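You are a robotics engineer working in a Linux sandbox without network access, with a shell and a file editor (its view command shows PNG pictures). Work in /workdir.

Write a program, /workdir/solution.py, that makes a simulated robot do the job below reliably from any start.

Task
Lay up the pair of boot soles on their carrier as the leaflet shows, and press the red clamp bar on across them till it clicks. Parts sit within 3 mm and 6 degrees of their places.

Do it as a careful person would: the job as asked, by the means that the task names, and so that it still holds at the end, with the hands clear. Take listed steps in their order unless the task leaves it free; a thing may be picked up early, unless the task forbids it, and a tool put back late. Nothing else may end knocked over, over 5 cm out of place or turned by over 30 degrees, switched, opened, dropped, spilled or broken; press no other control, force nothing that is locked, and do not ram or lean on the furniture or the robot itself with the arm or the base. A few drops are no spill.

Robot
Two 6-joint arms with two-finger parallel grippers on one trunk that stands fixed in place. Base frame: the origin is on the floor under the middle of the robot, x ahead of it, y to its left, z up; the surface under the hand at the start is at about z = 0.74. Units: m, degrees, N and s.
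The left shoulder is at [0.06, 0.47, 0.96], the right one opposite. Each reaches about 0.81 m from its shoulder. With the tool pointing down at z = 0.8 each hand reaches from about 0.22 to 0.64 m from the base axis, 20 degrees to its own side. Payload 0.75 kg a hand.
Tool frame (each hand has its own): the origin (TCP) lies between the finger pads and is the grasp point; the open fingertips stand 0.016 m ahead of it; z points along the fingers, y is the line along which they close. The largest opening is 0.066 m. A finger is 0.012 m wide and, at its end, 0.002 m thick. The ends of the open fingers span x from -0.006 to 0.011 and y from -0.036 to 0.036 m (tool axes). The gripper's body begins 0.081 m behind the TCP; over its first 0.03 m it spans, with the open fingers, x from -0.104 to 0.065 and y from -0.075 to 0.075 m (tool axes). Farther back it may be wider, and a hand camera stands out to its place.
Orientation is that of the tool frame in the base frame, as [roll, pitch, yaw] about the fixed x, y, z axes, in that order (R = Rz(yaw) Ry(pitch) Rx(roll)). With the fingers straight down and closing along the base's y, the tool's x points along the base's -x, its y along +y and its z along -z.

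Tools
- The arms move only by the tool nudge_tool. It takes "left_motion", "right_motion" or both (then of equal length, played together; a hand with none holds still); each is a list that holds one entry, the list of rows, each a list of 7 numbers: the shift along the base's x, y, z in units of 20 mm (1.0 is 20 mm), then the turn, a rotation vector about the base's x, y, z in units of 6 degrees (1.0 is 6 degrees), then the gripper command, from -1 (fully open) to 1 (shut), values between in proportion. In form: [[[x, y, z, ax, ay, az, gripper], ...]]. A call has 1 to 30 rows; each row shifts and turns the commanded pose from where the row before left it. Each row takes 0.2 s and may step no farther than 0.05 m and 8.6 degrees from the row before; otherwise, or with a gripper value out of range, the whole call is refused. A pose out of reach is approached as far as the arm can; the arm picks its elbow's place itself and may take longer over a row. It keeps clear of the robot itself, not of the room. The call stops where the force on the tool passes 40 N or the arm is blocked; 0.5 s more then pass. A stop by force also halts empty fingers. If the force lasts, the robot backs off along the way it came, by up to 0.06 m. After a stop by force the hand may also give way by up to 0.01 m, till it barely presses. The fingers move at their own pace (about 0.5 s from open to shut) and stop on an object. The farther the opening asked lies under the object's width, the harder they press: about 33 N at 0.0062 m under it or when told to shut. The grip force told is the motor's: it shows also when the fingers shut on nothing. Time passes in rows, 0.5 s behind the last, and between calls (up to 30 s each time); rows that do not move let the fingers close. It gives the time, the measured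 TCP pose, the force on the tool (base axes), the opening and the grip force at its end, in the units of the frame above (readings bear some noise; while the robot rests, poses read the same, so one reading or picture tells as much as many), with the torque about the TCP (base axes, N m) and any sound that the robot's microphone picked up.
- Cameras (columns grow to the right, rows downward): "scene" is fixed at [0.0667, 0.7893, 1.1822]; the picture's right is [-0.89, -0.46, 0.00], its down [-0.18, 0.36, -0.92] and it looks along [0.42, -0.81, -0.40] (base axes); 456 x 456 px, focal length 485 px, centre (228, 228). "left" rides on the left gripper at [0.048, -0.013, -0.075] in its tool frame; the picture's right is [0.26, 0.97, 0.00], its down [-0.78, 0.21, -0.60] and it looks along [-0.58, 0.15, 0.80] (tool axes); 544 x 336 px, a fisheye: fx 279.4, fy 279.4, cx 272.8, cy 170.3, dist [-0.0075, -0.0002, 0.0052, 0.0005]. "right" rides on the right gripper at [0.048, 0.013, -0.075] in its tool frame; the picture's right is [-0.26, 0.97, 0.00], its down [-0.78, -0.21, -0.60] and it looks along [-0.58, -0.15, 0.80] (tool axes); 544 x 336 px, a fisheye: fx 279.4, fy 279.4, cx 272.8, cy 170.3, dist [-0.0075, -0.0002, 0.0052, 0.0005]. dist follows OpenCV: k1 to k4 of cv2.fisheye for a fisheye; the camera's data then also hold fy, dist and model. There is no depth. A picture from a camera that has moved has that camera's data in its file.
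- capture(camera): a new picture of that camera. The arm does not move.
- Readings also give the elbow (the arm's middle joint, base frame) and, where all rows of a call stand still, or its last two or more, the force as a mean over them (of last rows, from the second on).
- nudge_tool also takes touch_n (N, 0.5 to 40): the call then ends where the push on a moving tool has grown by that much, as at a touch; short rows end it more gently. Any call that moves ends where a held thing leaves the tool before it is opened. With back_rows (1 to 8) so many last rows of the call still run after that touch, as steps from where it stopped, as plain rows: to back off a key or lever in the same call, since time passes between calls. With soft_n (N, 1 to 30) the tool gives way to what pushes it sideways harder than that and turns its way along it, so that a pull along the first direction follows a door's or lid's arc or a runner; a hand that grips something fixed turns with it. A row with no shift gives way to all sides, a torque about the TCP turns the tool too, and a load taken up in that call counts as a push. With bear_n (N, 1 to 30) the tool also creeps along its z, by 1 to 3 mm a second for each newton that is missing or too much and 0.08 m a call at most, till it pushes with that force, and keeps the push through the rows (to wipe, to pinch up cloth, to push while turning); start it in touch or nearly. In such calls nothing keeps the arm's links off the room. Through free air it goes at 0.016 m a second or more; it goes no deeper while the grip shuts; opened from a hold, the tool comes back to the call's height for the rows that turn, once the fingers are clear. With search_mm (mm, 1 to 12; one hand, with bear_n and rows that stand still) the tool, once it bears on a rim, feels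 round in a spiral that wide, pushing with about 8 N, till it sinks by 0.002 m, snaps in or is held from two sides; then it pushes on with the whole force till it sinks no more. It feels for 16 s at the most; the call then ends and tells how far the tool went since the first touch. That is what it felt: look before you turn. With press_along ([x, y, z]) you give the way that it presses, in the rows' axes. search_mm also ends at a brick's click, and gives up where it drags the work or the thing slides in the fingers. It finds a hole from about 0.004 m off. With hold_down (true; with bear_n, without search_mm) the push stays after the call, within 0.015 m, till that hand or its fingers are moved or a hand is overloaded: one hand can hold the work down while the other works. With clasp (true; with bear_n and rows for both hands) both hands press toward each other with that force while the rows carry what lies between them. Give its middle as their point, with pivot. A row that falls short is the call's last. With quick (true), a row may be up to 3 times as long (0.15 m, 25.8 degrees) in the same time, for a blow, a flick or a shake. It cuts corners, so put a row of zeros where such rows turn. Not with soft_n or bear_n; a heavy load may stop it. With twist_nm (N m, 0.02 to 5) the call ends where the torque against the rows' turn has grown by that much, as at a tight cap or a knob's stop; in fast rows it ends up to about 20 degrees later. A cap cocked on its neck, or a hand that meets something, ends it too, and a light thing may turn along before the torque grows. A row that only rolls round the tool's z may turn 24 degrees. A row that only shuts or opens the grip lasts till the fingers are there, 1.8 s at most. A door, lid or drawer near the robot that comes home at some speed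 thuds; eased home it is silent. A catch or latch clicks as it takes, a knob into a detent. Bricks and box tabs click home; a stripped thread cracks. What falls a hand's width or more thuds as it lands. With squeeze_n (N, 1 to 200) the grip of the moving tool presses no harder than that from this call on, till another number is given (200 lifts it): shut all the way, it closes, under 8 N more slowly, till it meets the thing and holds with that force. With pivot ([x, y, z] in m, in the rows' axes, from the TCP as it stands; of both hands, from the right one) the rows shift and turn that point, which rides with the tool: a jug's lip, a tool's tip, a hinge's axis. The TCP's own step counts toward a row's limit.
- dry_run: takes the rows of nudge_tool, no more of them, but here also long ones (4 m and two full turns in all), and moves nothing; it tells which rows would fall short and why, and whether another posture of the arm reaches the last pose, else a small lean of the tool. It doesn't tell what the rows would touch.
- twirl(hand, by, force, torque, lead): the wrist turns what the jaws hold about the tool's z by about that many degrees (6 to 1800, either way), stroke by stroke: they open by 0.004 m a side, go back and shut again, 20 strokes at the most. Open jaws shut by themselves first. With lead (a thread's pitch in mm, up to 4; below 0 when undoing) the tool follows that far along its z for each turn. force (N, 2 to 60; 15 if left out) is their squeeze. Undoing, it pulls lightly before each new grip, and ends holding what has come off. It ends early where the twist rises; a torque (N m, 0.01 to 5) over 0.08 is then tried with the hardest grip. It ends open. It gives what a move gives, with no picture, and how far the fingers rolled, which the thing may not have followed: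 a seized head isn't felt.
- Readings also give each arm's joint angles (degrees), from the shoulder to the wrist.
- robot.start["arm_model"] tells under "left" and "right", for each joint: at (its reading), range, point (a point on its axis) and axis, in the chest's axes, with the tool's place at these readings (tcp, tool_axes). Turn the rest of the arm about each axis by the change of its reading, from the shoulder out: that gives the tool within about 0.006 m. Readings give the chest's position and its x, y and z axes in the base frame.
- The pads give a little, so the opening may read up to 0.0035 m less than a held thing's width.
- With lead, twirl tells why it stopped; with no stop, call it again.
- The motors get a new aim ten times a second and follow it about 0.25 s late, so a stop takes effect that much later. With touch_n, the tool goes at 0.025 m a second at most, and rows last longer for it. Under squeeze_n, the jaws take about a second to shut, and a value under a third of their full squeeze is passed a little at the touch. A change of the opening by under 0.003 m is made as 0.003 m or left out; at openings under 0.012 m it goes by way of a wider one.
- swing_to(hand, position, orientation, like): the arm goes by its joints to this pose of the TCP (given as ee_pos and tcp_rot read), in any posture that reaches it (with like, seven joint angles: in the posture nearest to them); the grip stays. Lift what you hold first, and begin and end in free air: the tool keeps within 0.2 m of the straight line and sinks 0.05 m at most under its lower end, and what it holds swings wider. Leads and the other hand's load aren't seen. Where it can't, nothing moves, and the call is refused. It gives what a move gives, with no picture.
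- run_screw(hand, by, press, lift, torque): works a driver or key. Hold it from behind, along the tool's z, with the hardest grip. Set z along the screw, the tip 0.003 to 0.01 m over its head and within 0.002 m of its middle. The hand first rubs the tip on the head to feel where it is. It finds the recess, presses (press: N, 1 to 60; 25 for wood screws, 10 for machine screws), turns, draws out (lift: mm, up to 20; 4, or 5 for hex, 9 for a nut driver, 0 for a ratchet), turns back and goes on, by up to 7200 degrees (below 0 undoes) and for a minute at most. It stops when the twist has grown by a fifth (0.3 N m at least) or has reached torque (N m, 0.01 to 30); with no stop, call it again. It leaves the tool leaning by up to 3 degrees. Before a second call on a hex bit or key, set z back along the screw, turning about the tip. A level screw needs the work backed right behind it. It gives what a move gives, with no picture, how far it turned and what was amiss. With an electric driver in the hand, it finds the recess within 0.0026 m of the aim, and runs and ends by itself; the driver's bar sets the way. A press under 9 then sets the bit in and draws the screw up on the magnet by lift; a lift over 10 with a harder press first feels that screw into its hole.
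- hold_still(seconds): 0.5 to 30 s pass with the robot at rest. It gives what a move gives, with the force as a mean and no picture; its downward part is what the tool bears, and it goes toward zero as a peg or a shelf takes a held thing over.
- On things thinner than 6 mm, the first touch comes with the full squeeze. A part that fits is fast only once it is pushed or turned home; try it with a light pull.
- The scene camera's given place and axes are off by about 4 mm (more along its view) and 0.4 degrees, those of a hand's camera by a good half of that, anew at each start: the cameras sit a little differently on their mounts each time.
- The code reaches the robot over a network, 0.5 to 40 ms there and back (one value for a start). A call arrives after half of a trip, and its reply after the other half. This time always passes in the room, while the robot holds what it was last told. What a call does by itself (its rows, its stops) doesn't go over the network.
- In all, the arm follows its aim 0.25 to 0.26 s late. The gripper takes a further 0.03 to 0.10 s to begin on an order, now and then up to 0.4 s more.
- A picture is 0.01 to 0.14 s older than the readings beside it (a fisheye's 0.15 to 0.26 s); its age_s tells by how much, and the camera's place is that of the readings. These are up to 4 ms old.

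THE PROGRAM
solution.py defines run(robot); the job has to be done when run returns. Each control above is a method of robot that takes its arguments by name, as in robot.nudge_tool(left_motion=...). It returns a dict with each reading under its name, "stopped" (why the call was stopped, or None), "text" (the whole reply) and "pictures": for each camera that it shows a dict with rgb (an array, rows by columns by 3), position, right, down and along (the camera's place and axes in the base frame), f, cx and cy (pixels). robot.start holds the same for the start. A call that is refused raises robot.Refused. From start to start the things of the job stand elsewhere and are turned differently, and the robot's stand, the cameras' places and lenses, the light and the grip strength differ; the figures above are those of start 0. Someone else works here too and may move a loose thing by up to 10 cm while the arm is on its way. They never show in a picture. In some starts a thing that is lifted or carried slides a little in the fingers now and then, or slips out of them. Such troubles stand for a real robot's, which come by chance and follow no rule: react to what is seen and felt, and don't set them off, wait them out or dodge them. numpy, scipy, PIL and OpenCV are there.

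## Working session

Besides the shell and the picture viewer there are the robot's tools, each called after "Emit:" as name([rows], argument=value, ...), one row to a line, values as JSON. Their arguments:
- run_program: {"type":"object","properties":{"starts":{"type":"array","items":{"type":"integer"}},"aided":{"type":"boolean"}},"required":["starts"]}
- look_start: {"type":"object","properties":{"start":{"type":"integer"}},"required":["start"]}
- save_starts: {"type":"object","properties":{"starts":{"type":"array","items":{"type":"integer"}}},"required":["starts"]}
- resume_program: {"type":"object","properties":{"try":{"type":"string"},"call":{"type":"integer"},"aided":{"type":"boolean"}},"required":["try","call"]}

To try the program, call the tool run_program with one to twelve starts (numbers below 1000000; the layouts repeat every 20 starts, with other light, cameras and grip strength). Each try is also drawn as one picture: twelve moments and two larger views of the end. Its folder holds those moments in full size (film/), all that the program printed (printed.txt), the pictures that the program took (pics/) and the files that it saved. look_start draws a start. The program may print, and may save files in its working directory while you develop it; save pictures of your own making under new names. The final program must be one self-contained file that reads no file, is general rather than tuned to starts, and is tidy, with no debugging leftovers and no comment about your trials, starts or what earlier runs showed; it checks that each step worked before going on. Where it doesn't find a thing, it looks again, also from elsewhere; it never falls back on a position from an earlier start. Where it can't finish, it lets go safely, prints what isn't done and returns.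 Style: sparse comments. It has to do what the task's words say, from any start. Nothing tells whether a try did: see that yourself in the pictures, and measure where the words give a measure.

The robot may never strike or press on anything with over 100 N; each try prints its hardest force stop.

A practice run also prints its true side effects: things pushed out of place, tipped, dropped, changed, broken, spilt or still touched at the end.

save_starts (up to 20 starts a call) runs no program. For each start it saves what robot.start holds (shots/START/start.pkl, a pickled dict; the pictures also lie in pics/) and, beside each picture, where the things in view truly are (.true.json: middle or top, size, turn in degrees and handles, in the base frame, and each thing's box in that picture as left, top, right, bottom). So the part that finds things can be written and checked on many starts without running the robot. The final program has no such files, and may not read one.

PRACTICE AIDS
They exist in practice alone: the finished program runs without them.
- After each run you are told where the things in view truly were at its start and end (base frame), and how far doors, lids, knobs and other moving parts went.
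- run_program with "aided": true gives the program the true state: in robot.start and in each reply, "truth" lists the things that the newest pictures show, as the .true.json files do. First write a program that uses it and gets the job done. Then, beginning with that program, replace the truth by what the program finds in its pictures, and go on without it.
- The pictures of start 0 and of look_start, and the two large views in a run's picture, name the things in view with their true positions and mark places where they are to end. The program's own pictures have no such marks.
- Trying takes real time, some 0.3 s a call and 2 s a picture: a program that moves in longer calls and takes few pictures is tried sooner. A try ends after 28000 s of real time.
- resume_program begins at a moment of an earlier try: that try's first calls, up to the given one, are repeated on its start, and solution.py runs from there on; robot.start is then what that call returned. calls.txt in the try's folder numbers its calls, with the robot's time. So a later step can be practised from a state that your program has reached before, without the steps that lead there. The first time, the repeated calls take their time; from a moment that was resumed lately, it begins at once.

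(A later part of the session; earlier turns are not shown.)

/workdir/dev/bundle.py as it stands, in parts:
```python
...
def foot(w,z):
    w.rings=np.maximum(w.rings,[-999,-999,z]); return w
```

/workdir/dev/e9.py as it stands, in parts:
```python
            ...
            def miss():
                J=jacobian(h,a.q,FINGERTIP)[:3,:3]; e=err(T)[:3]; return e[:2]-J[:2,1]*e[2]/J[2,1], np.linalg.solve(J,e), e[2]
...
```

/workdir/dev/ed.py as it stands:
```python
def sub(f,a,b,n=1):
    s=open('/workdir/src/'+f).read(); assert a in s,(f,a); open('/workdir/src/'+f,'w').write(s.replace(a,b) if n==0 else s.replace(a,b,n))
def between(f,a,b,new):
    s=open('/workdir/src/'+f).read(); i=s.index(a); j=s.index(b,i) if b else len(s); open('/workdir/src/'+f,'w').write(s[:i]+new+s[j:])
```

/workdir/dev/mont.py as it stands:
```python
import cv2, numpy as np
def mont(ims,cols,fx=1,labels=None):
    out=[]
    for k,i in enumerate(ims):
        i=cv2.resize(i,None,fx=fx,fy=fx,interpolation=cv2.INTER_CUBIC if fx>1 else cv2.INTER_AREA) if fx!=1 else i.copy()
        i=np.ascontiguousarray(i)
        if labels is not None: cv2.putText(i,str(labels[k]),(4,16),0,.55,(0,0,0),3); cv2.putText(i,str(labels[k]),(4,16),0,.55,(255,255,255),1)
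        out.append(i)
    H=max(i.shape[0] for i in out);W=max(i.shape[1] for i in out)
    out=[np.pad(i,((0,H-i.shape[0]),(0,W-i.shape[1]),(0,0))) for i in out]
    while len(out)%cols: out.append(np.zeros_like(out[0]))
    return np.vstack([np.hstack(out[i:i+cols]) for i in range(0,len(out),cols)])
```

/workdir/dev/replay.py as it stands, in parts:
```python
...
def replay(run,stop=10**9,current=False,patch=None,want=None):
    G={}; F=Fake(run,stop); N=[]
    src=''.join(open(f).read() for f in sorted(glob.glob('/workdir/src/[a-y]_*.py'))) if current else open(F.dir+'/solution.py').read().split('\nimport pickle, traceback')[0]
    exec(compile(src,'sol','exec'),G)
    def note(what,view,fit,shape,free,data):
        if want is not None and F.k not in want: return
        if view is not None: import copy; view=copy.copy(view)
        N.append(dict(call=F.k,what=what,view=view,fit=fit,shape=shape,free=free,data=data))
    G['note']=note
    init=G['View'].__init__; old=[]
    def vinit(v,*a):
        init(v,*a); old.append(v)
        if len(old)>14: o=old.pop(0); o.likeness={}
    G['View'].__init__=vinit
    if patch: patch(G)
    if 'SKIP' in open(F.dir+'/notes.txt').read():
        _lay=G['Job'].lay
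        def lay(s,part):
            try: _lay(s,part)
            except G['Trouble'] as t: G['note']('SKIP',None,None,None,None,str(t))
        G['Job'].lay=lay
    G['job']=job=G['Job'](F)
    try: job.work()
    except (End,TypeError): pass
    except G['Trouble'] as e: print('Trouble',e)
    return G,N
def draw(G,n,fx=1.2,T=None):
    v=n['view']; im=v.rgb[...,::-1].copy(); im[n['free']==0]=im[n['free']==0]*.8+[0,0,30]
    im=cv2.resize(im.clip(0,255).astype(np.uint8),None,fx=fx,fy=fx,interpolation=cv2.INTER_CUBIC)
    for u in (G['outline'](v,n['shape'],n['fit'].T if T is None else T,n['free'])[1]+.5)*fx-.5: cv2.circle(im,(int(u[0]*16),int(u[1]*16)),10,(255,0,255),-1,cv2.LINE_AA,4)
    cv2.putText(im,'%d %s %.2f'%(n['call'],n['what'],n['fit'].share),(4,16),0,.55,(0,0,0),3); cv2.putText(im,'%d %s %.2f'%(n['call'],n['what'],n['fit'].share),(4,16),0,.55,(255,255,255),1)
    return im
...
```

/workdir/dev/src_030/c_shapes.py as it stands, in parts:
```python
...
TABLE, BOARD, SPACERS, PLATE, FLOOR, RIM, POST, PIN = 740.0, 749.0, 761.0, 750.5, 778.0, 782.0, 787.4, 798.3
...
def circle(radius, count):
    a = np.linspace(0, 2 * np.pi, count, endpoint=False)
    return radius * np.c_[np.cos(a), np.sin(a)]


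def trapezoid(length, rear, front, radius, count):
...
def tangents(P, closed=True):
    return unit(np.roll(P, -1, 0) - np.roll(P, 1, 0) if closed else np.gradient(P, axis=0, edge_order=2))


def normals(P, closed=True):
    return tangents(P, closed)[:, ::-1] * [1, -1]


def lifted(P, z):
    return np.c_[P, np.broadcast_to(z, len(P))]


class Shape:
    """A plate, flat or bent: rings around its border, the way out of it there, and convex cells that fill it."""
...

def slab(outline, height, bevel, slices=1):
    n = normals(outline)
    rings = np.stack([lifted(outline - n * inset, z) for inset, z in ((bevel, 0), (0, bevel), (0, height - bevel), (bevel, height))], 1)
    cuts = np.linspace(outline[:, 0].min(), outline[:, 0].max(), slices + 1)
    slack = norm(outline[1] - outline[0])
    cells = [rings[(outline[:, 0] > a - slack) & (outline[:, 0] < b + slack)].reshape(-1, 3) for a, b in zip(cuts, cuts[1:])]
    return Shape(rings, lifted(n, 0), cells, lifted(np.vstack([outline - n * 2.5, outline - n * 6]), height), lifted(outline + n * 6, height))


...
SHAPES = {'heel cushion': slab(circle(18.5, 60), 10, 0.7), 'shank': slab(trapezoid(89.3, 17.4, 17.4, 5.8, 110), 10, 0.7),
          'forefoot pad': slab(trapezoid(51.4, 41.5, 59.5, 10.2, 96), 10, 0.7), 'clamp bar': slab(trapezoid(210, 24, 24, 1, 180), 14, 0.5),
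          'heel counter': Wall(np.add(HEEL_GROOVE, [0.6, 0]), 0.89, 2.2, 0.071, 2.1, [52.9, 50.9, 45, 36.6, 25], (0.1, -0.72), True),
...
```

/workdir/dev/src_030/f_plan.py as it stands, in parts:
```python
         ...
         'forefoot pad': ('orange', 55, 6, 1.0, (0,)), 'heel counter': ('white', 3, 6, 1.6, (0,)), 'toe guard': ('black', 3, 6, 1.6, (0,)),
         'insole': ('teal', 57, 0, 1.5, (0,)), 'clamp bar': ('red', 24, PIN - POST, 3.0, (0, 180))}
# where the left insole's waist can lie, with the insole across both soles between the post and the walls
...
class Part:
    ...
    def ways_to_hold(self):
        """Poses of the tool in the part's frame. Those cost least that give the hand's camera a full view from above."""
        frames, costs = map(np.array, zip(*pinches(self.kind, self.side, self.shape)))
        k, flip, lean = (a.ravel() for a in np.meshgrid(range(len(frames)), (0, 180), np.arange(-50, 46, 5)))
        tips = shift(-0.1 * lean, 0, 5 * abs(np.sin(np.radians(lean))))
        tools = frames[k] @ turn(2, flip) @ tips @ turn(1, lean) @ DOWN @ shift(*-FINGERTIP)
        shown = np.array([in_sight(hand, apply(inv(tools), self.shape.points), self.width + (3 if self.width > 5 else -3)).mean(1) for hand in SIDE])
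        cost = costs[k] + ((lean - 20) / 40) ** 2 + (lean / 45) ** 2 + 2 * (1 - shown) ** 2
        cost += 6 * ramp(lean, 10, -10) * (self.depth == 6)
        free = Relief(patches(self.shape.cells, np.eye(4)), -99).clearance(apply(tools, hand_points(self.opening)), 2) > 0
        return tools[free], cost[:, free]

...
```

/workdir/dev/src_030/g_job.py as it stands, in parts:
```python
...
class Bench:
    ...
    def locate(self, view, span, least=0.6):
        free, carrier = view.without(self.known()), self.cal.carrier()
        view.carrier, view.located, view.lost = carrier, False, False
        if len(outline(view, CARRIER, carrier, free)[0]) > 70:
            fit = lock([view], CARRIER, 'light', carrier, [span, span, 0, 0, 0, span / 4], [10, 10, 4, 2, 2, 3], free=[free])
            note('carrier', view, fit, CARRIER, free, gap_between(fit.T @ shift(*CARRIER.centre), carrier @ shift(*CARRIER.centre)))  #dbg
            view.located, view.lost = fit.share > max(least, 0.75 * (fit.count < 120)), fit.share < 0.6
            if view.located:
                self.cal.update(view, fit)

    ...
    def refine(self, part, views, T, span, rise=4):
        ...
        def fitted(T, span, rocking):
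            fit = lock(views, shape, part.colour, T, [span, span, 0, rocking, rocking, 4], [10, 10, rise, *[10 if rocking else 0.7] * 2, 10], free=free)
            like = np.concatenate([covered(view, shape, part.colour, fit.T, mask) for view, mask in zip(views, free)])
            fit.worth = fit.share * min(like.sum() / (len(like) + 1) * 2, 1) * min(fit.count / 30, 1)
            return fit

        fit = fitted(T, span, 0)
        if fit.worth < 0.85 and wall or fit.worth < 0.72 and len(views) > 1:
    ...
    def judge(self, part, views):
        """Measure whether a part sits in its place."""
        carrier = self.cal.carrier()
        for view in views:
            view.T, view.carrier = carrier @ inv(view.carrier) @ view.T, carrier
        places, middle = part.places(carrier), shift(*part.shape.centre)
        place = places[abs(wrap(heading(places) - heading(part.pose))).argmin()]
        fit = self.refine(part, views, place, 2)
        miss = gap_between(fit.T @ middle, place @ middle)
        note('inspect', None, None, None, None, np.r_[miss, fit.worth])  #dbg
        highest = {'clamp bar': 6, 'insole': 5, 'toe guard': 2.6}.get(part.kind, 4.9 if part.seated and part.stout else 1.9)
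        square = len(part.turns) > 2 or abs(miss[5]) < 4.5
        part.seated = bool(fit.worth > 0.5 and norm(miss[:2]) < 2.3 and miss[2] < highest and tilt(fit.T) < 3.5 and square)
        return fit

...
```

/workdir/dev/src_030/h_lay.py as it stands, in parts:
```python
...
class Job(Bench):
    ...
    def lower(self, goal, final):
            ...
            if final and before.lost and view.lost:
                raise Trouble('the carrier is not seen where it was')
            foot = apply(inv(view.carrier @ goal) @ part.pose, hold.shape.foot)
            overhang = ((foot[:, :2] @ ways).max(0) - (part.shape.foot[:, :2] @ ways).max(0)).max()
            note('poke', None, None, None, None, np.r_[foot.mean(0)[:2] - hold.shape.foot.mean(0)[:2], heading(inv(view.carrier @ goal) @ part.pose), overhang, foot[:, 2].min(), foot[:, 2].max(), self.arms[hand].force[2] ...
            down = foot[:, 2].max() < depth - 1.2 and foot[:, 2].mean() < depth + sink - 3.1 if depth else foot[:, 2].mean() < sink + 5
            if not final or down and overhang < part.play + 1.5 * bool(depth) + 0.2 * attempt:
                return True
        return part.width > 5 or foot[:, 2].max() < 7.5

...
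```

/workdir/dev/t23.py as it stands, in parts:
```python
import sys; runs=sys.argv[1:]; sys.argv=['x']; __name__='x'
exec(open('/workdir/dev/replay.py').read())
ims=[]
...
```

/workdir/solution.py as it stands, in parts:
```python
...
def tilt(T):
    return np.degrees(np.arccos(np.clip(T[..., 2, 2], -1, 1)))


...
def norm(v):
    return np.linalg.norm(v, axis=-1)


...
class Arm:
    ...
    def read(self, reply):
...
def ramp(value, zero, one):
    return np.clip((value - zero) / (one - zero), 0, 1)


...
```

View /workdir/v/a.png

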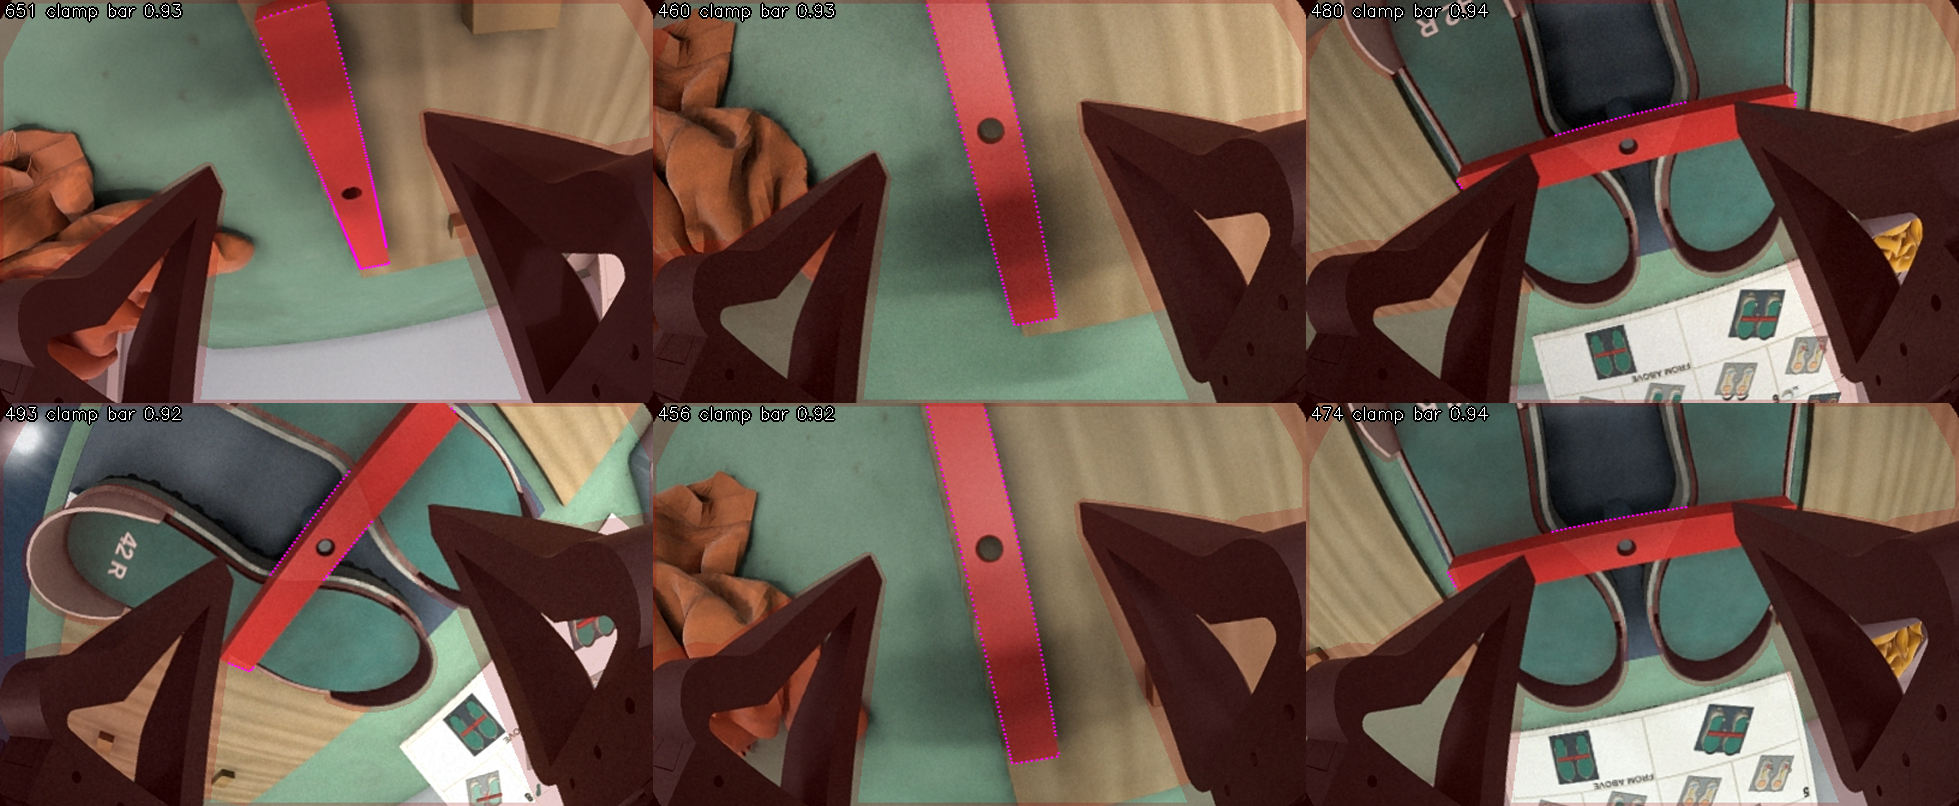

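```bash
cd /workdir; python3 - <<'E'
exec(open('/workdir/dev/ed.py').read())
sub('c_shapes.py','''def slab(outline, height, bevel, slices=1):
''','''class Bar(Shape):
    def edges(self, eye):
        """The rim of its hole counts too, as its ends are often out of sight."""
        hole = circle(5.5, 24)
        rim = lifted(hole, 14), lifted(tangents(hole), 0), lifted(-normals(hole), 0), np.ones(len(hole))
        return [np.concatenate(pair) for pair in zip(super().edges(eye), rim)]


def slab(outline, height, bevel, slices=1, kind=Shape):
''')
sub('c_shapes.py','    return Shape(rings, lifted(n, 0), cells,','    return kind(rings, lifted(n, 0), cells,')
sub('c_shapes.py',"slab(trapezoid(210, 24, 24, 1, 180), 14, 0.5)","slab(trapezoid(210, 24, 24, 1, 180), 14, 0.5, kind=Bar)")
sub('f_plan.py',"PIN - POST, 3.0, (0, 180))","PIN - POST, 2.0, (0, 180))")
sub('f_plan.py',"6 * ramp(lean, 10, -10) * (self.depth == 6)","6 * ramp(lean, 10, -10) * (self.depth > 0)")
sub('g_job.py',"[10, 10, 4, 2, 2, 3], free=[free])","[10, 10, 4, 2, 2, 3], free=[free], tries=8)")
between('g_job.py',"        highest = {'clamp bar'","        return fit\n\n    def spot","""        # what has gone into its pocket stays there unless it is knocked well out of it
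        slack = 2.7 * (part.seated and part.depth == 6)
        errors = np.array([norm(miss[:2]), miss[2], tilt(fit.T), abs(miss[5]) * (len(part.turns) < 3)])
        limits = np.array([2.3, {'clamp bar': 6, 'insole': 5, 'toe guard': 2.6}.get(part.kind, 1.9), 3.5, 4.5])
        part.seated = bool(fit.worth > 0.5 and (errors < limits + slack).all())
""")
sub('h_lay.py',"        return part.width > 5 or foot[:, 2].max() < 7.5","        return part.kind != 'clamp bar' and (part.width > 5 or foot[:, 2].max() < 7.5)")
E
sed -n '/def judge/,/def spot/p' src/g_job.py; ./build.sh dev; python3 dev/lint.py solution.py; cat dev/tplan.py
```

```text
    def judge(self, part, views):
        """Measure whether a part sits in its place."""
        carrier = self.cal.carrier()
        for view in views:
            view.T, view.carrier = carrier @ inv(view.carrier) @ view.T, carrier
        places, middle = part.places(carrier), shift(*part.shape.centre)
        place = places[abs(wrap(heading(places) - heading(part.pose))).argmin()]
        fit = self.refine(part, views, place, 2)
        miss = gap_between(fit.T @ middle, place @ middle)
        note('inspect', None, None, None, None, np.r_[miss, fit.worth])  #dbg
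        # what has gone into its pocket stays there unless it is knocked well out of it
        slack = 2.7 * (part.seated and part.depth == 6)
        errors = np.array([norm(miss[:2]), miss[2], tilt(fit.T), abs(miss[5]) * (len(part.turns) < 3)])
        limits = np.array([2.3, {'clamp bar': 6, 'insole': 5, 'toe guard': 2.6}.get(part.kind, 1.9), 3.5, 4.5])
        part.seated = bool(fit.worth > 0.5 and (errors < limits + slack).all())
        return fit

    def spot(self, part, views, area, heights):
unused local at spline
unused local s trapezoid
unused local slack slab
unused local corners __init__
unused local clipped colour
unused local score search
unused local random tumble
unused local scale tumble
unused local rim fixtures
unused local tools costs
unused local way topple
unused local top press
unused globals []
unused attrs ['__getattr__']
unknown attrs []
exec(open('/workdir/dev/lib.py').read())
def truth_layout(s):
    tr={}
    for f in glob.glob(f'/workdir/shots/{s}/**/*.true.json',recursive=True):
        d=json.load(open(f)); d=d if isinstance(d,list) else d.get('things',d)
        for t in d: tr[(t['name'],tuple(t['centre']))]=t
    c=[t for t in tr.values() if t['name']=='sole carrier'][0]; C=shift(c['centre'][0]*1000,c['centre'][1]*1000,0); out={}
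    for t in tr.values():
        n=KIND.get(t['name'],t['name'])
        if n not in SHAPES: continue
        p=np.array(t['centre'])*1000; side='left ' if p[1]>C[1,3] else 'right '
        yaw=t['yaw']+90+(180 if n=='heel counter' else 0)+(-90 if n=='clamp bar' else 0)
        T=level(*p,yaw)@shift(*-SHAPES[n].centre); T[2,3]=SPACERS if 'insole' in n else BOARD
        out[n if 'insole' in n or 'bar' in n else side+n]=T
    return C,out
def lean(g): return np.degrees(np.arctan2(g[2,0],-g[2,2]))
if __name__=='__main__':
  parts=[Part(k,s) for k in PLACES for s in (1,-1)]+[Part('clamp bar',0)]
  print([len(p.grasps) for p in parts],len(hand_points(20)))
  for a in sys.argv[1:]:
    s,pull=map(int,(a+':0').split(':')[:2]); D,tr=truth_layout(s); C=shift(-pull)@D; o=[]; t=time.time()
    for p in parts: p.pose=tr.get(p.name)
    BL=[x for p in parts[10:12] if p.pose is not None for x in spacers(p)]
    for p in parts:
        if p.pose is None: o.append('?'); p.pose=C@p.place; continue
        R=Relief(fixtures(C,D)+BL+[x for q in parts if q is not p and q.pose is not None for x in patches(q.shape.cells,q.pose)],BOARD); w=''
        for k in range(4):
            c,h,g,goal,final=plan(p,C,D,R)
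            if k==0: w='%.1f'%c
            if not np.isfinite(c): break
            w+='%s%.0f'%(h[0],lean(g)); p.pose=goal
            if final: break
        o.append(w); p.pose=C@p.place
    print(s,C[:2,3].astype(int),' '.join(o),'%.0fs'%(time.time()-t),flush=True)
```

```bash
cd /workdir; (python3 dev/tplan.py 0 1:26 2 3 4 5 6:28 7 8:26 9 > v/p1.txt &  python3 dev/tplan.py 10 11 12 13:26 14 15 16 17:25 18:28 19 > v/p2.txt; wait); cat v/p1.txt v/p2.txt
```

```text
[480, 480, 280, 280, 271, 271, 350, 350, 452, 452, 158, 158, 269] 519
0 [488   0] 0.2l10 0.2r10 0.2l15 0.9r10 0.8l25 0.9r25 0.5l10 0.5r10 1.3l35 1.3r35 7.3r-15l5 6.1l15r-0 0.7r25 2s
1 [512 -50] 0.2l10 0.2r10 0.3l20 0.2r10 4.9l35 2.7r25 0.5l10 0.5r10 7.0l35l40 1.4r35 6.3r-25 7.3l35r-0 0.7r15 8s
2 [488   0] 0.2l10 0.2r10 0.2l15 0.2r10 0.8l25 1.1r25 0.5l10 0.5r10 1.3l35 2.9r35 7.1r15l5 6.1l15r-0 0.7r25 2s
3 [488 100] 0.2l10 0.2r10 0.2l15 2.7r35 0.2l10 7.3r15r40 0.5l10 0.5r10 0.7l20 3.4r40 9.3r35l-0 2.1l-10 5.7r30 6s
4 [488 -50] 0.2l10 0.2r10 0.2l15 25.0r10 1.6l35 0.5r25 0.6l10 0.5r10 2.3l40 1.0r25 4.4r-20 6.4l30r-0 0.3r15 4s
5 [488  50] 0.2l10 0.2r10 0.3l10 0.2r15 0.5l25 1.6r35 0.5l10 0.6r10 0.9l25 2.0r35 7.3r20l15 4.6l-20 1.6r30 3s
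6 [510  50] 0.2l10 0.2r10 0.3l10 1.9r10 1.1l20 5.7r25r40 0.5l10 0.5r10 1.2l35 8.2r35r40 7.9r25l10 6.2l-25 5.3r10r40 10s
7 [438   0] 0.2l10 0.2r10 0.2l15 0.2r10 0.2l15 0.2r15 0.5l10 0.5r10 0.9l25 4.8r20r25 5.5r-5l-0 4.5l-5r-0 0.3r15 9s
8 [512   0] 0.2l10 0.2r10 0.3l10 0.2r10 1.1l30 2.0r30 0.5l10 0.5r10 2.0l40 2.0r40 11.9r-15l25l10 8.6l25r-0 4.4r10r25 4s
9 [488   0] 0.2l10 0.2r10 0.2l15 0.2r10 0.8l25 0.8r25 0.5l10 0.5r10 1.3l35 5.2r20r35 7.1r15l5 6.1l15r-0 0.7r25 7s
[480, 480, 280, 280, 271, 271, 350, 350, 452, 452, 158, 158, 269] 519
10 [488  50] 0.2l10 0.2r10 0.2l15 0.2r15 0.5l25 2.2r30 0.5l10 0.6r10 0.9l25 5.8r20r40 7.3r20l15 4.6l-20 1.6r30 6s
11 [488   0] 0.2l10 0.2r10 0.2l15 0.2r10 0.8l25 2.7r25 0.5l10 0.5r10 1.3l35 5.3r15r35 7.2r15l5 6.1l15r-0 0.7r25 7s
12 [488   0] 0.2l10 0.2r10 0.2l15 0.3r10 0.8l25 0.8r25 0.5l10 0.5r10 1.3l35 5.6r25r35 7.1r15l5 6.1l15r-0 0.7r25 6s
13 [512   0] 0.2l10 0.2r10 0.2l15 0.2r10 1.8l25 1.1r30 0.5l10 0.5r10 1.9l40 7.7r25r40 10.3r25l-0 8.6l25r-0 1.8r20 5s
14 [ 488 -100] 0.2l10 0.2r10 1.0l25 0.3r10 4.5l15r35 0.2r10 0.5l10 0.5r10 5.0l40 0.7r20 2.1r-10 7.3l40r-0 0.3r10 8s
15 [488 100] 0.2l10 0.2r10 0.3l10 1.4r25 0.2l10 4.5r15l35 0.5l10 0.5r10 0.7l20 3.0r40 9.3r35l-0 2.1l-10 5.6r30 6s
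16 [438 -50] 0.2l10 0.2r10 0.2l15 0.9r10 0.8l25 0.2r10 0.5l10 0.5r10 5.5l25l35 0.6r20 2.5r-10 5.1l20r-0 0.5r15 7s
17 [563 -50] 0.2l10 0.2r10 0.9l30 0.2r10 21.8l25l-50 5.1r20r35 0.5l10 0.5r10 19.7l45l-50 2.6r40 24.5r-0r40 15.5l40r20r10 4.0r30 13s
18 [510  50] 0.2l10 0.2r10 0.3l10 0.4r20 0.8l25 2.3r40 0.5l10 0.6r10 1.2l35 4.5r40 7.7r25l10 6.2l-25 5.6r25 3s
19 [488 -50] 0.2l10 0.2r10 0.5l10 0.2r10 1.6l35 0.5r25 0.5l10 0.5r10 2.3l40 4.9r25r25 4.6r-20 6.4l30r-0 0.8r10 6s
```

```bash
cd /workdir; cat > dev/t24.py <<'E'
import sys; runs=sys.argv[1:]; sys.argv=['x']; __name__='x'
exec(open('/workdir/dev/replay.py').read())
H={}; exec(''.join(open(f).read() for f in sorted(glob.glob('/workdir/src/[a-y]_*.py'))),H)
ims=[]
for run in runs:
  run,a,b=run.split(':')
  G,N=replay(run,int(b),want=set(range(int(a),int(b)+1)))
  for n in N:
    if n['view'] is None or not(n['what']=='clamp bar' or n['what']=='held') or n['fit'].share<.7: continue
    v=n['view']; T=n['fit'].T; S=H['SHAPES']['clamp bar']
    if n['what']=='held': f=H['lock']([v],S,'red',T,[4,0,2,0,0,2],[2.5,.7,1,1.2,1.5,4],tries=6)
    else: f=H['lock']([v],S,'red',T,[8,8,0,0,0,4],[10,10,4,.7,.7,10],free=[n['free']])
    print(run,n['call'],n['what'],n['fit'].count,round(n['fit'].share,2),f.count,round(f.share,2),H['gap_between'](H['inv'](T)@f.T,np.eye(4)))
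    if n['call'] in (651,657,714,722,744,763): ims.append(draw(G,dict(n,fit=f,shape=S)))
cv2.imwrite('/workdir/v/a.png',mont(ims[:6],3))
E
python3 dev/t24.py 030_start157:645:765 | awk 'NR<5 || NR>16'
```

```text
030_start157 651 clamp bar 177 0.93 194 0.95 [-5.    0.09  0.74 -0.18 -0.6   0.08]
030_start157 657 held 101 0.91 121 0.91 [-3.17 -0.26 -0.31 -0.79 -0.63  0.3 ]
030_start157 660 held 101 0.93 123 0.81 [-0.36 -0.52 -1.38  0.86 -0.5   0.24]
030_start157 665 held 101 0.94 124 0.82 [-1.   -0.43 -0.99  0.15 -0.65  0.31]
030_start157 710 clamp bar 109 0.74 95 0.76 [-7.08  0.14  1.11 -0.3   0.07  0.65]
030_start157 714 clamp bar 67 0.85 92 0.74 [-2.32  0.26 -2.68 -0.84 -1.34 -0.31]
030_start157 720 held 80 0.82 101 0.72 [ 0.57 -0.21  0.42 -0.6  -0.76 -0.19]
030_start157 722 held 78 0.89 102 0.71 [-0.38 -0.   -0.05 -0.14 -0.   -0.  ]
030_start157 727 held 78 0.91 103 0.73 [ 0.06 -0.01  0.06  0.03 -0.   -0.  ]
030_start157 729 held 78 0.92 102 0.75 [-0.44  0.   -0.2  -0.4  -0.02  0.  ]
030_start157 734 held 78 0.91 103 0.75 [ 0.22 -0.01  0.06  0.03 -0.01 -0.  ]
030_start157 736 held 78 0.89 102 0.69 [-0.17 -0.    0.05  0.08 -0.04 -0.01]
030_start157 739 held 78 0.92 103 0.75 [ 0.39 -0.01  0.05  0.02  0.01 -0.  ]
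030_start157 741 held 78 0.9 102 0.72 [ 0.05 -0.   -0.17 -0.38 -0.04 -0.01]
030_start157 744 held 78 0.92 103 0.73 [ 0.24 -0.01  0.05  0.04 -0.03 -0.01]
030_start157 746 held 78 0.87 103 0.7 [ 0.18 -0.01 -0.04 -0.12 -0.03 -0.  ]
030_start157 751 held 78 0.92 102 0.73 [ 0.24 -0.01 -0.   -0.07 -0.    0.  ]
030_start157 753 held 78 0.87 103 0.68 [ 0.45 -0.    0.07  0.14 -0.01 -0.01]
030_start157 756 held 78 0.9 103 0.71 [0.17 0.   0.01 0.08 0.03 0.01]
030_start157 763 clamp bar 107 0.95 66 0.9 [ 0.15 -0.03 -0.06  0.05  0.01 -0.02]
```

View /workdir/v/a.png

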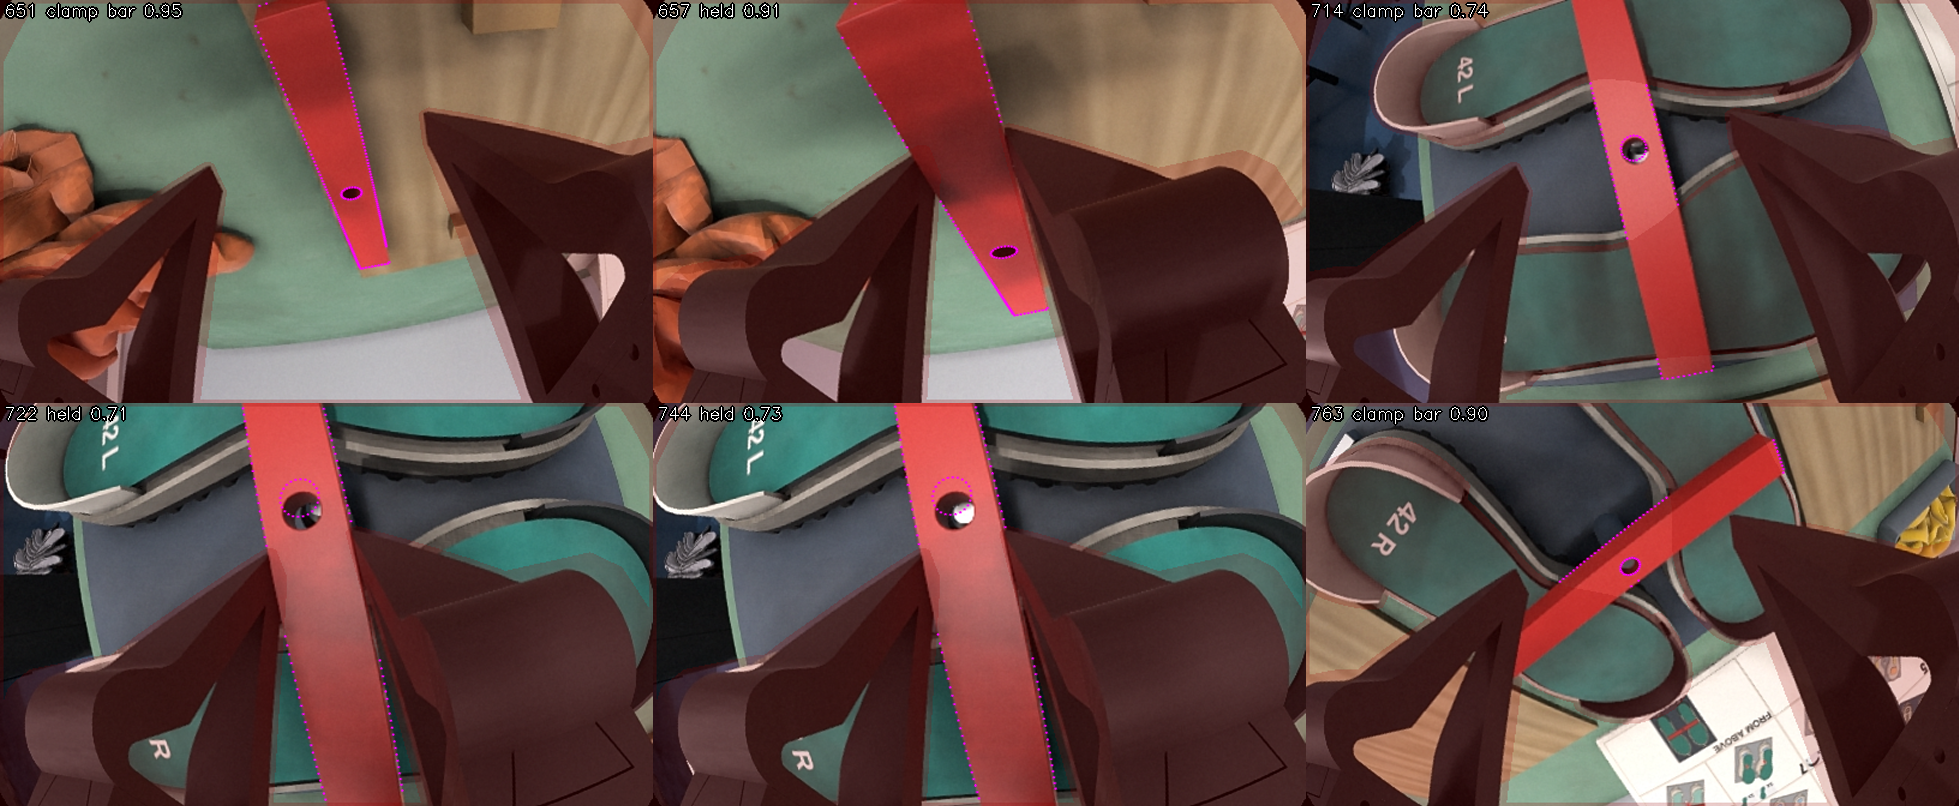

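```bash
cd /workdir; sed -i "s/\[2.5,.7,1,1.2,1.5,4\],tries=6)/[2.5,.7,1,1.2,1.5,4],T,tries=6)/" dev/t24.py; python3 dev/t24.py 030_start157:645:765 | awk 'NR<6 || NR>17' & python3 dev/t24.py 030_start158:445:520 > v/p1.txt; wait; cat v/p1.txt
```

```text
030_start157 651 clamp bar 177 0.93 194 0.95 [-5.    0.09  0.74 -0.18 -0.6   0.08]
030_start157 657 held 101 0.91 122 0.92 [-2.92 -0.31 -0.43 -0.8  -0.66  0.31]
030_start157 660 held 101 0.93 121 0.92 [-5.34  0.23  0.49 -0.02 -0.39  0.18]
030_start157 665 held 101 0.94 121 0.92 [-4.87  0.24  0.56 -0.09 -0.32  0.16]
030_start157 667 held 101 0.92 120 0.92 [-4.61  0.23  0.47 -0.03 -0.32  0.15]
030_start157 714 clamp bar 67 0.85 92 0.74 [-2.32  0.26 -2.68 -0.84 -1.34 -0.31]
030_start157 720 held 80 0.82 103 0.9 [-4.61 -0.2   0.64 -0.22 -0.86 -0.2 ]
030_start157 722 held 78 0.89 103 0.86 [-4.3  -0.02  0.25  0.08 -0.06  0.01]
030_start157 727 held 78 0.91 103 0.93 [-4.22 -0.02  0.1  -0.06 -0.08 -0.  ]
030_start157 729 held 78 0.92 103 0.91 [-4.27 -0.01  0.18  0.12 -0.03  0.  ]
030_start157 734 held 78 0.91 103 0.91 [-4.16 -0.02  0.05 -0.14 -0.14 -0.01]
030_start157 736 held 78 0.89 103 0.88 [-4.21  0.01  0.14  0.16  0.    0.01]
030_start157 739 held 78 0.92 103 0.91 [-4.21 -0.    0.13  0.05 -0.05 -0.  ]
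030_start157 741 held 78 0.9 103 0.89 [-4.14  0.    0.05  0.01 -0.13 -0.02]
030_start157 744 held 78 0.92 104 0.89 [-4.16  0.01  0.06  0.1  -0.08 -0.01]
030_start157 746 held 78 0.87 104 0.87 [-4.24  0.01  0.17  0.24 -0.03  0.  ]
030_start157 751 held 78 0.92 103 0.92 [-4.11 -0.01 -0.03 -0.2  -0.15 -0.03]
030_start157 753 held 78 0.87 103 0.89 [-4.18 -0.02  0.12  0.06 -0.09 -0.02]
030_start157 756 held 78 0.9 102 0.9 [-4.17  0.01  0.04  0.07 -0.01  0.  ]
030_start157 763 clamp bar 107 0.95 66 0.9 [ 0.15 -0.03 -0.06  0.05  0.01 -0.02]
030_start158 448 clamp bar 130 0.92 154 0.93 [ 0.27  0.01 -0.15  0.15  0.02 -0.  ]
030_start158 453 held 107 0.94 129 0.88 [-1.59  0.01  0.45 -0.54 -0.29  0.04]
030_start158 455 held 107 0.92 129 0.91 [-1.23  0.04  0.15  0.18 -0.34  0.06]
030_start158 458 held 107 0.9 130 0.9 [-0.95  0.04 -0.14  0.35 -0.41  0.05]
030_start158 465 clamp bar 133 0.92 157 0.92 [-0.35  0.06 -0.58  0.13 -0.24 -0.04]
030_start158 470 held 83 0.85 108 0.87 [-0.34  0.03 -0.4  -0.18 -0.21 -0.07]
030_start158 474 held 83 0.91 108 0.88 [-0.39  0.   -0.43 -0.58 -0.23 -0.06]
030_start158 477 held 82 0.9 109 0.87 [-0.3   0.   -0.32 -0.36 -0.17 -0.05]
030_start158 479 held 81 0.89 109 0.89 [-0.37  0.   -0.34 -0.34 -0.28 -0.08]
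030_start158 484 held 80 0.9 109 0.9 [-0.3  -0.01 -0.29 -0.3  -0.19 -0.06]
030_start158 486 held 83 0.9 108 0.88 [-0.37  0.   -0.33 -0.47 -0.26 -0.06]
030_start158 489 held 83 0.91 108 0.9 [-0.31 -0.01 -0.36 -0.45 -0.17 -0.05]
030_start158 491 held 83 0.9 107 0.89 [-0.32  0.2  -0.43  0.56 -0.09 -0.02]
030_start158 494 held 83 0.91 107 0.9 [-0.29  0.18 -0.44  0.41 -0.05 -0.  ]
030_start158 496 held 83 0.89 109 0.88 [-0.35 -0.01 -0.33 -0.33 -0.25 -0.08]
030_start158 499 held 84 0.92 107 0.91 [-0.26  0.19 -0.4   0.57 -0.04 -0.02]
030_start158 501 held 83 0.9 107 0.9 [-0.31  0.19 -0.45  0.51 -0.09 -0.02]
030_start158 506 held 83 0.9 109 0.9 [-0.33 -0.   -0.35 -0.44 -0.13 -0.04]
030_start158 508 held 84 0.86 107 0.89 [-0.29  0.23 -0.39  0.73  0.03  0.01]
030_start158 511 held 83 0.91 108 0.87 [-0.33 -0.01 -0.33 -0.42 -0.22 -0.06]
030_start158 518 clamp bar 119 0.93 83 0.83 [ 0.25  0.56  1.08 -0.19 -0.49  0.21]Traceback (most recent call last):
  File "/workdir/dev/t24.py", line 15, in <module>
    cv2.imwrite('/workdir/v/a.png',mont(ims[:6],3))
                                   ~~~~^^^^^^^^^^^
  File "<string>", line 9, in mont
ValueError: max() iterable argument is empty
```

```bash
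cd /workdir; ./build.sh dev; cp -r src dev/src_031; cat src/a_geom.py; awk '{print length}' solution.py | sort -n | tail -5
```

```text
"""Lay up a pair of boot soles on their carrier and press the clamp bar on. Lengths in mm, angles in degrees."""
import contextlib
import copy

import cv2
import numpy as np
from scipy.interpolate import CubicSpline
from scipy.ndimage import gaussian_filter1d
from scipy.spatial.transform import Rotation

# ---------------------------------------------------------------- geometry


def turn(axis, angle):
    a = np.radians(angle)
    i, j = (axis + 1) % 3, (axis + 2) % 3
    T = np.zeros(np.shape(a) + (4, 4))
    T[..., axis, axis] = T[..., 3, 3] = 1
    T[..., i, i] = T[..., j, j] = np.cos(a)
    T[..., j, i] = np.sin(a)
    T[..., i, j] = -np.sin(a)
    return T


def shift(x=0, y=0, z=0):
    T = np.zeros(np.broadcast(x, y, z).shape + (4, 4)) + np.eye(4)
    T[..., 0, 3], T[..., 1, 3], T[..., 2, 3] = x, y, z
    return T


def level(x, y, z, yaw):
    return shift(x, y, z) @ turn(2, yaw)


def pose(R, p):
    T = shift(*p)
    T[:3, :3] = R
    return T


def inv(T):
    return np.linalg.inv(T)


def apply(T, X):
    return np.asarray(X) @ np.swapaxes(T[..., :3, :3], -1, -2) + (T[..., None, :3, 3] if T.ndim > 2 else T[:3, 3])


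def twist(d):
    return pose(Rotation.from_rotvec(d[3:], degrees=True).as_matrix(), d[:3])


def gap_between(A, B):
    """Shift and rotation vector that take B to A, in the common frame."""
    return np.r_[A[:3, 3] - B[:3, 3], Rotation.from_matrix(A[:3, :3] @ B[:3, :3].T).as_rotvec(degrees=True)]


def heading(T):
    return np.degrees(np.arctan2(T[..., 1, 0], T[..., 0, 0]))


def tilt(T):
    return np.degrees(np.arccos(np.clip(T[..., 2, 2], -1, 1)))


def levelled(T, point):
    return level(*apply(T, point), heading(T)) @ shift(*-point)


def wrap(a, period=360):
    return (a + period / 2) % period - period / 2


def norm(v):
    return np.linalg.norm(v, axis=-1)


def unit(v):
    return v / (norm(v)[..., None] + 1e-12)


# ---------------------------------------------------------------- kinematics

SIDE = {'left': 1, 'right': -1}
UPPER, KINK, FORE, HAND = 305.85, 11.227, 300.0, 199.8
DOWN = turn(1, 180)


def shoulder(hand):
    return np.array([60, 470 * SIDE[hand], 960.0])


def links(hand, q):
    """Frames at the six joints, then the tool's."""
    q = np.moveaxis(np.asarray(q, float), -1, 0)
    F = [shift(*shoulder(hand)) @ turn(2, q[0])]
    F.append(F[-1] @ turn(1, q[1] + KINK))
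    F.append(F[-1] @ shift(z=UPPER) @ turn(1, q[2] - KINK))
    F.append(F[-1] @ shift(z=FORE) @ turn(2, q[3]))
    F.append(F[-1] @ turn(1, q[4]))
    F.append(F[-1] @ turn(2, q[5]))
    return F + [F[-1] @ shift(z=HAND)]


def fk(hand, q):
    return links(hand, q)[-1]


def ik(hand, T, straightest=1.0):
    """Joint angles, and by how much the wrist falls short with the elbow no straighter than given."""
    W = T[..., :3, 3] - HAND * T[..., :3, 2] - shoulder(hand)
    waist = np.degrees(np.arctan2(W[..., 1], W[..., 0]))
    longest = np.sqrt(UPPER ** 2 + FORE ** 2 + 2 * UPPER * FORE * np.cos(np.radians(straightest)))
    bend = np.arccos((np.minimum(norm(W), longest) ** 2 - UPPER ** 2 - FORE ** 2) / (2 * UPPER * FORE))
    upper = np.degrees(np.arctan2(norm(W[..., :2]), W[..., 2]) - np.arctan2(FORE * np.sin(bend), UPPER + FORE * np.cos(bend)))
    M = turn(1, -upper - np.degrees(bend)) @ turn(2, -waist) @ T
    wrist = np.degrees([np.arctan2(M[..., 1, 2], M[..., 0, 2]), np.arccos(np.clip(M[..., 2, 2], -1, 1)), np.arctan2(M[..., 2, 1], -M[..., 2, 0])])
    return np.stack([waist, upper - KINK, np.degrees(bend) + KINK, *wrist], -1), np.maximum(norm(W) - longest, 0)


def joint_axes(F):
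    return np.array([f[:3, k] for f, k in zip(F, (2, 1, 1, 2, 1, 2))]), np.array([f[:3, 3] for f in F[:6]])


def jacobian(hand, q, point=(0, 0, 0)):
    """Shift of a point of the tool and turn of the tool for one degree of each joint."""
    F = links(hand, q)
    axes, origins = joint_axes(F)
    return np.vstack([np.radians(np.cross(axes, apply(F[-1], point) - origins)).T, axes.T])


def gravity(hand, q):
    """Torque of the arm's own weight at each joint, N m."""
    F = links(hand, q)
    axes, origins = joint_axes(F)
    torque = np.zeros(6)
    for mass, link, centre in ((0.79, 1, (0, 0, 208)), (0.85, 2, (0, 0, 186)), (0.9, 5, (-12, 0, 75))):
        torque[:link + 1] += (np.cross(apply(F[link], centre) - origins, [0, 0, -9.81e-3 * mass]) * axes).sum(1)[:link + 1]
    return torque
166
168
172
184
228
```

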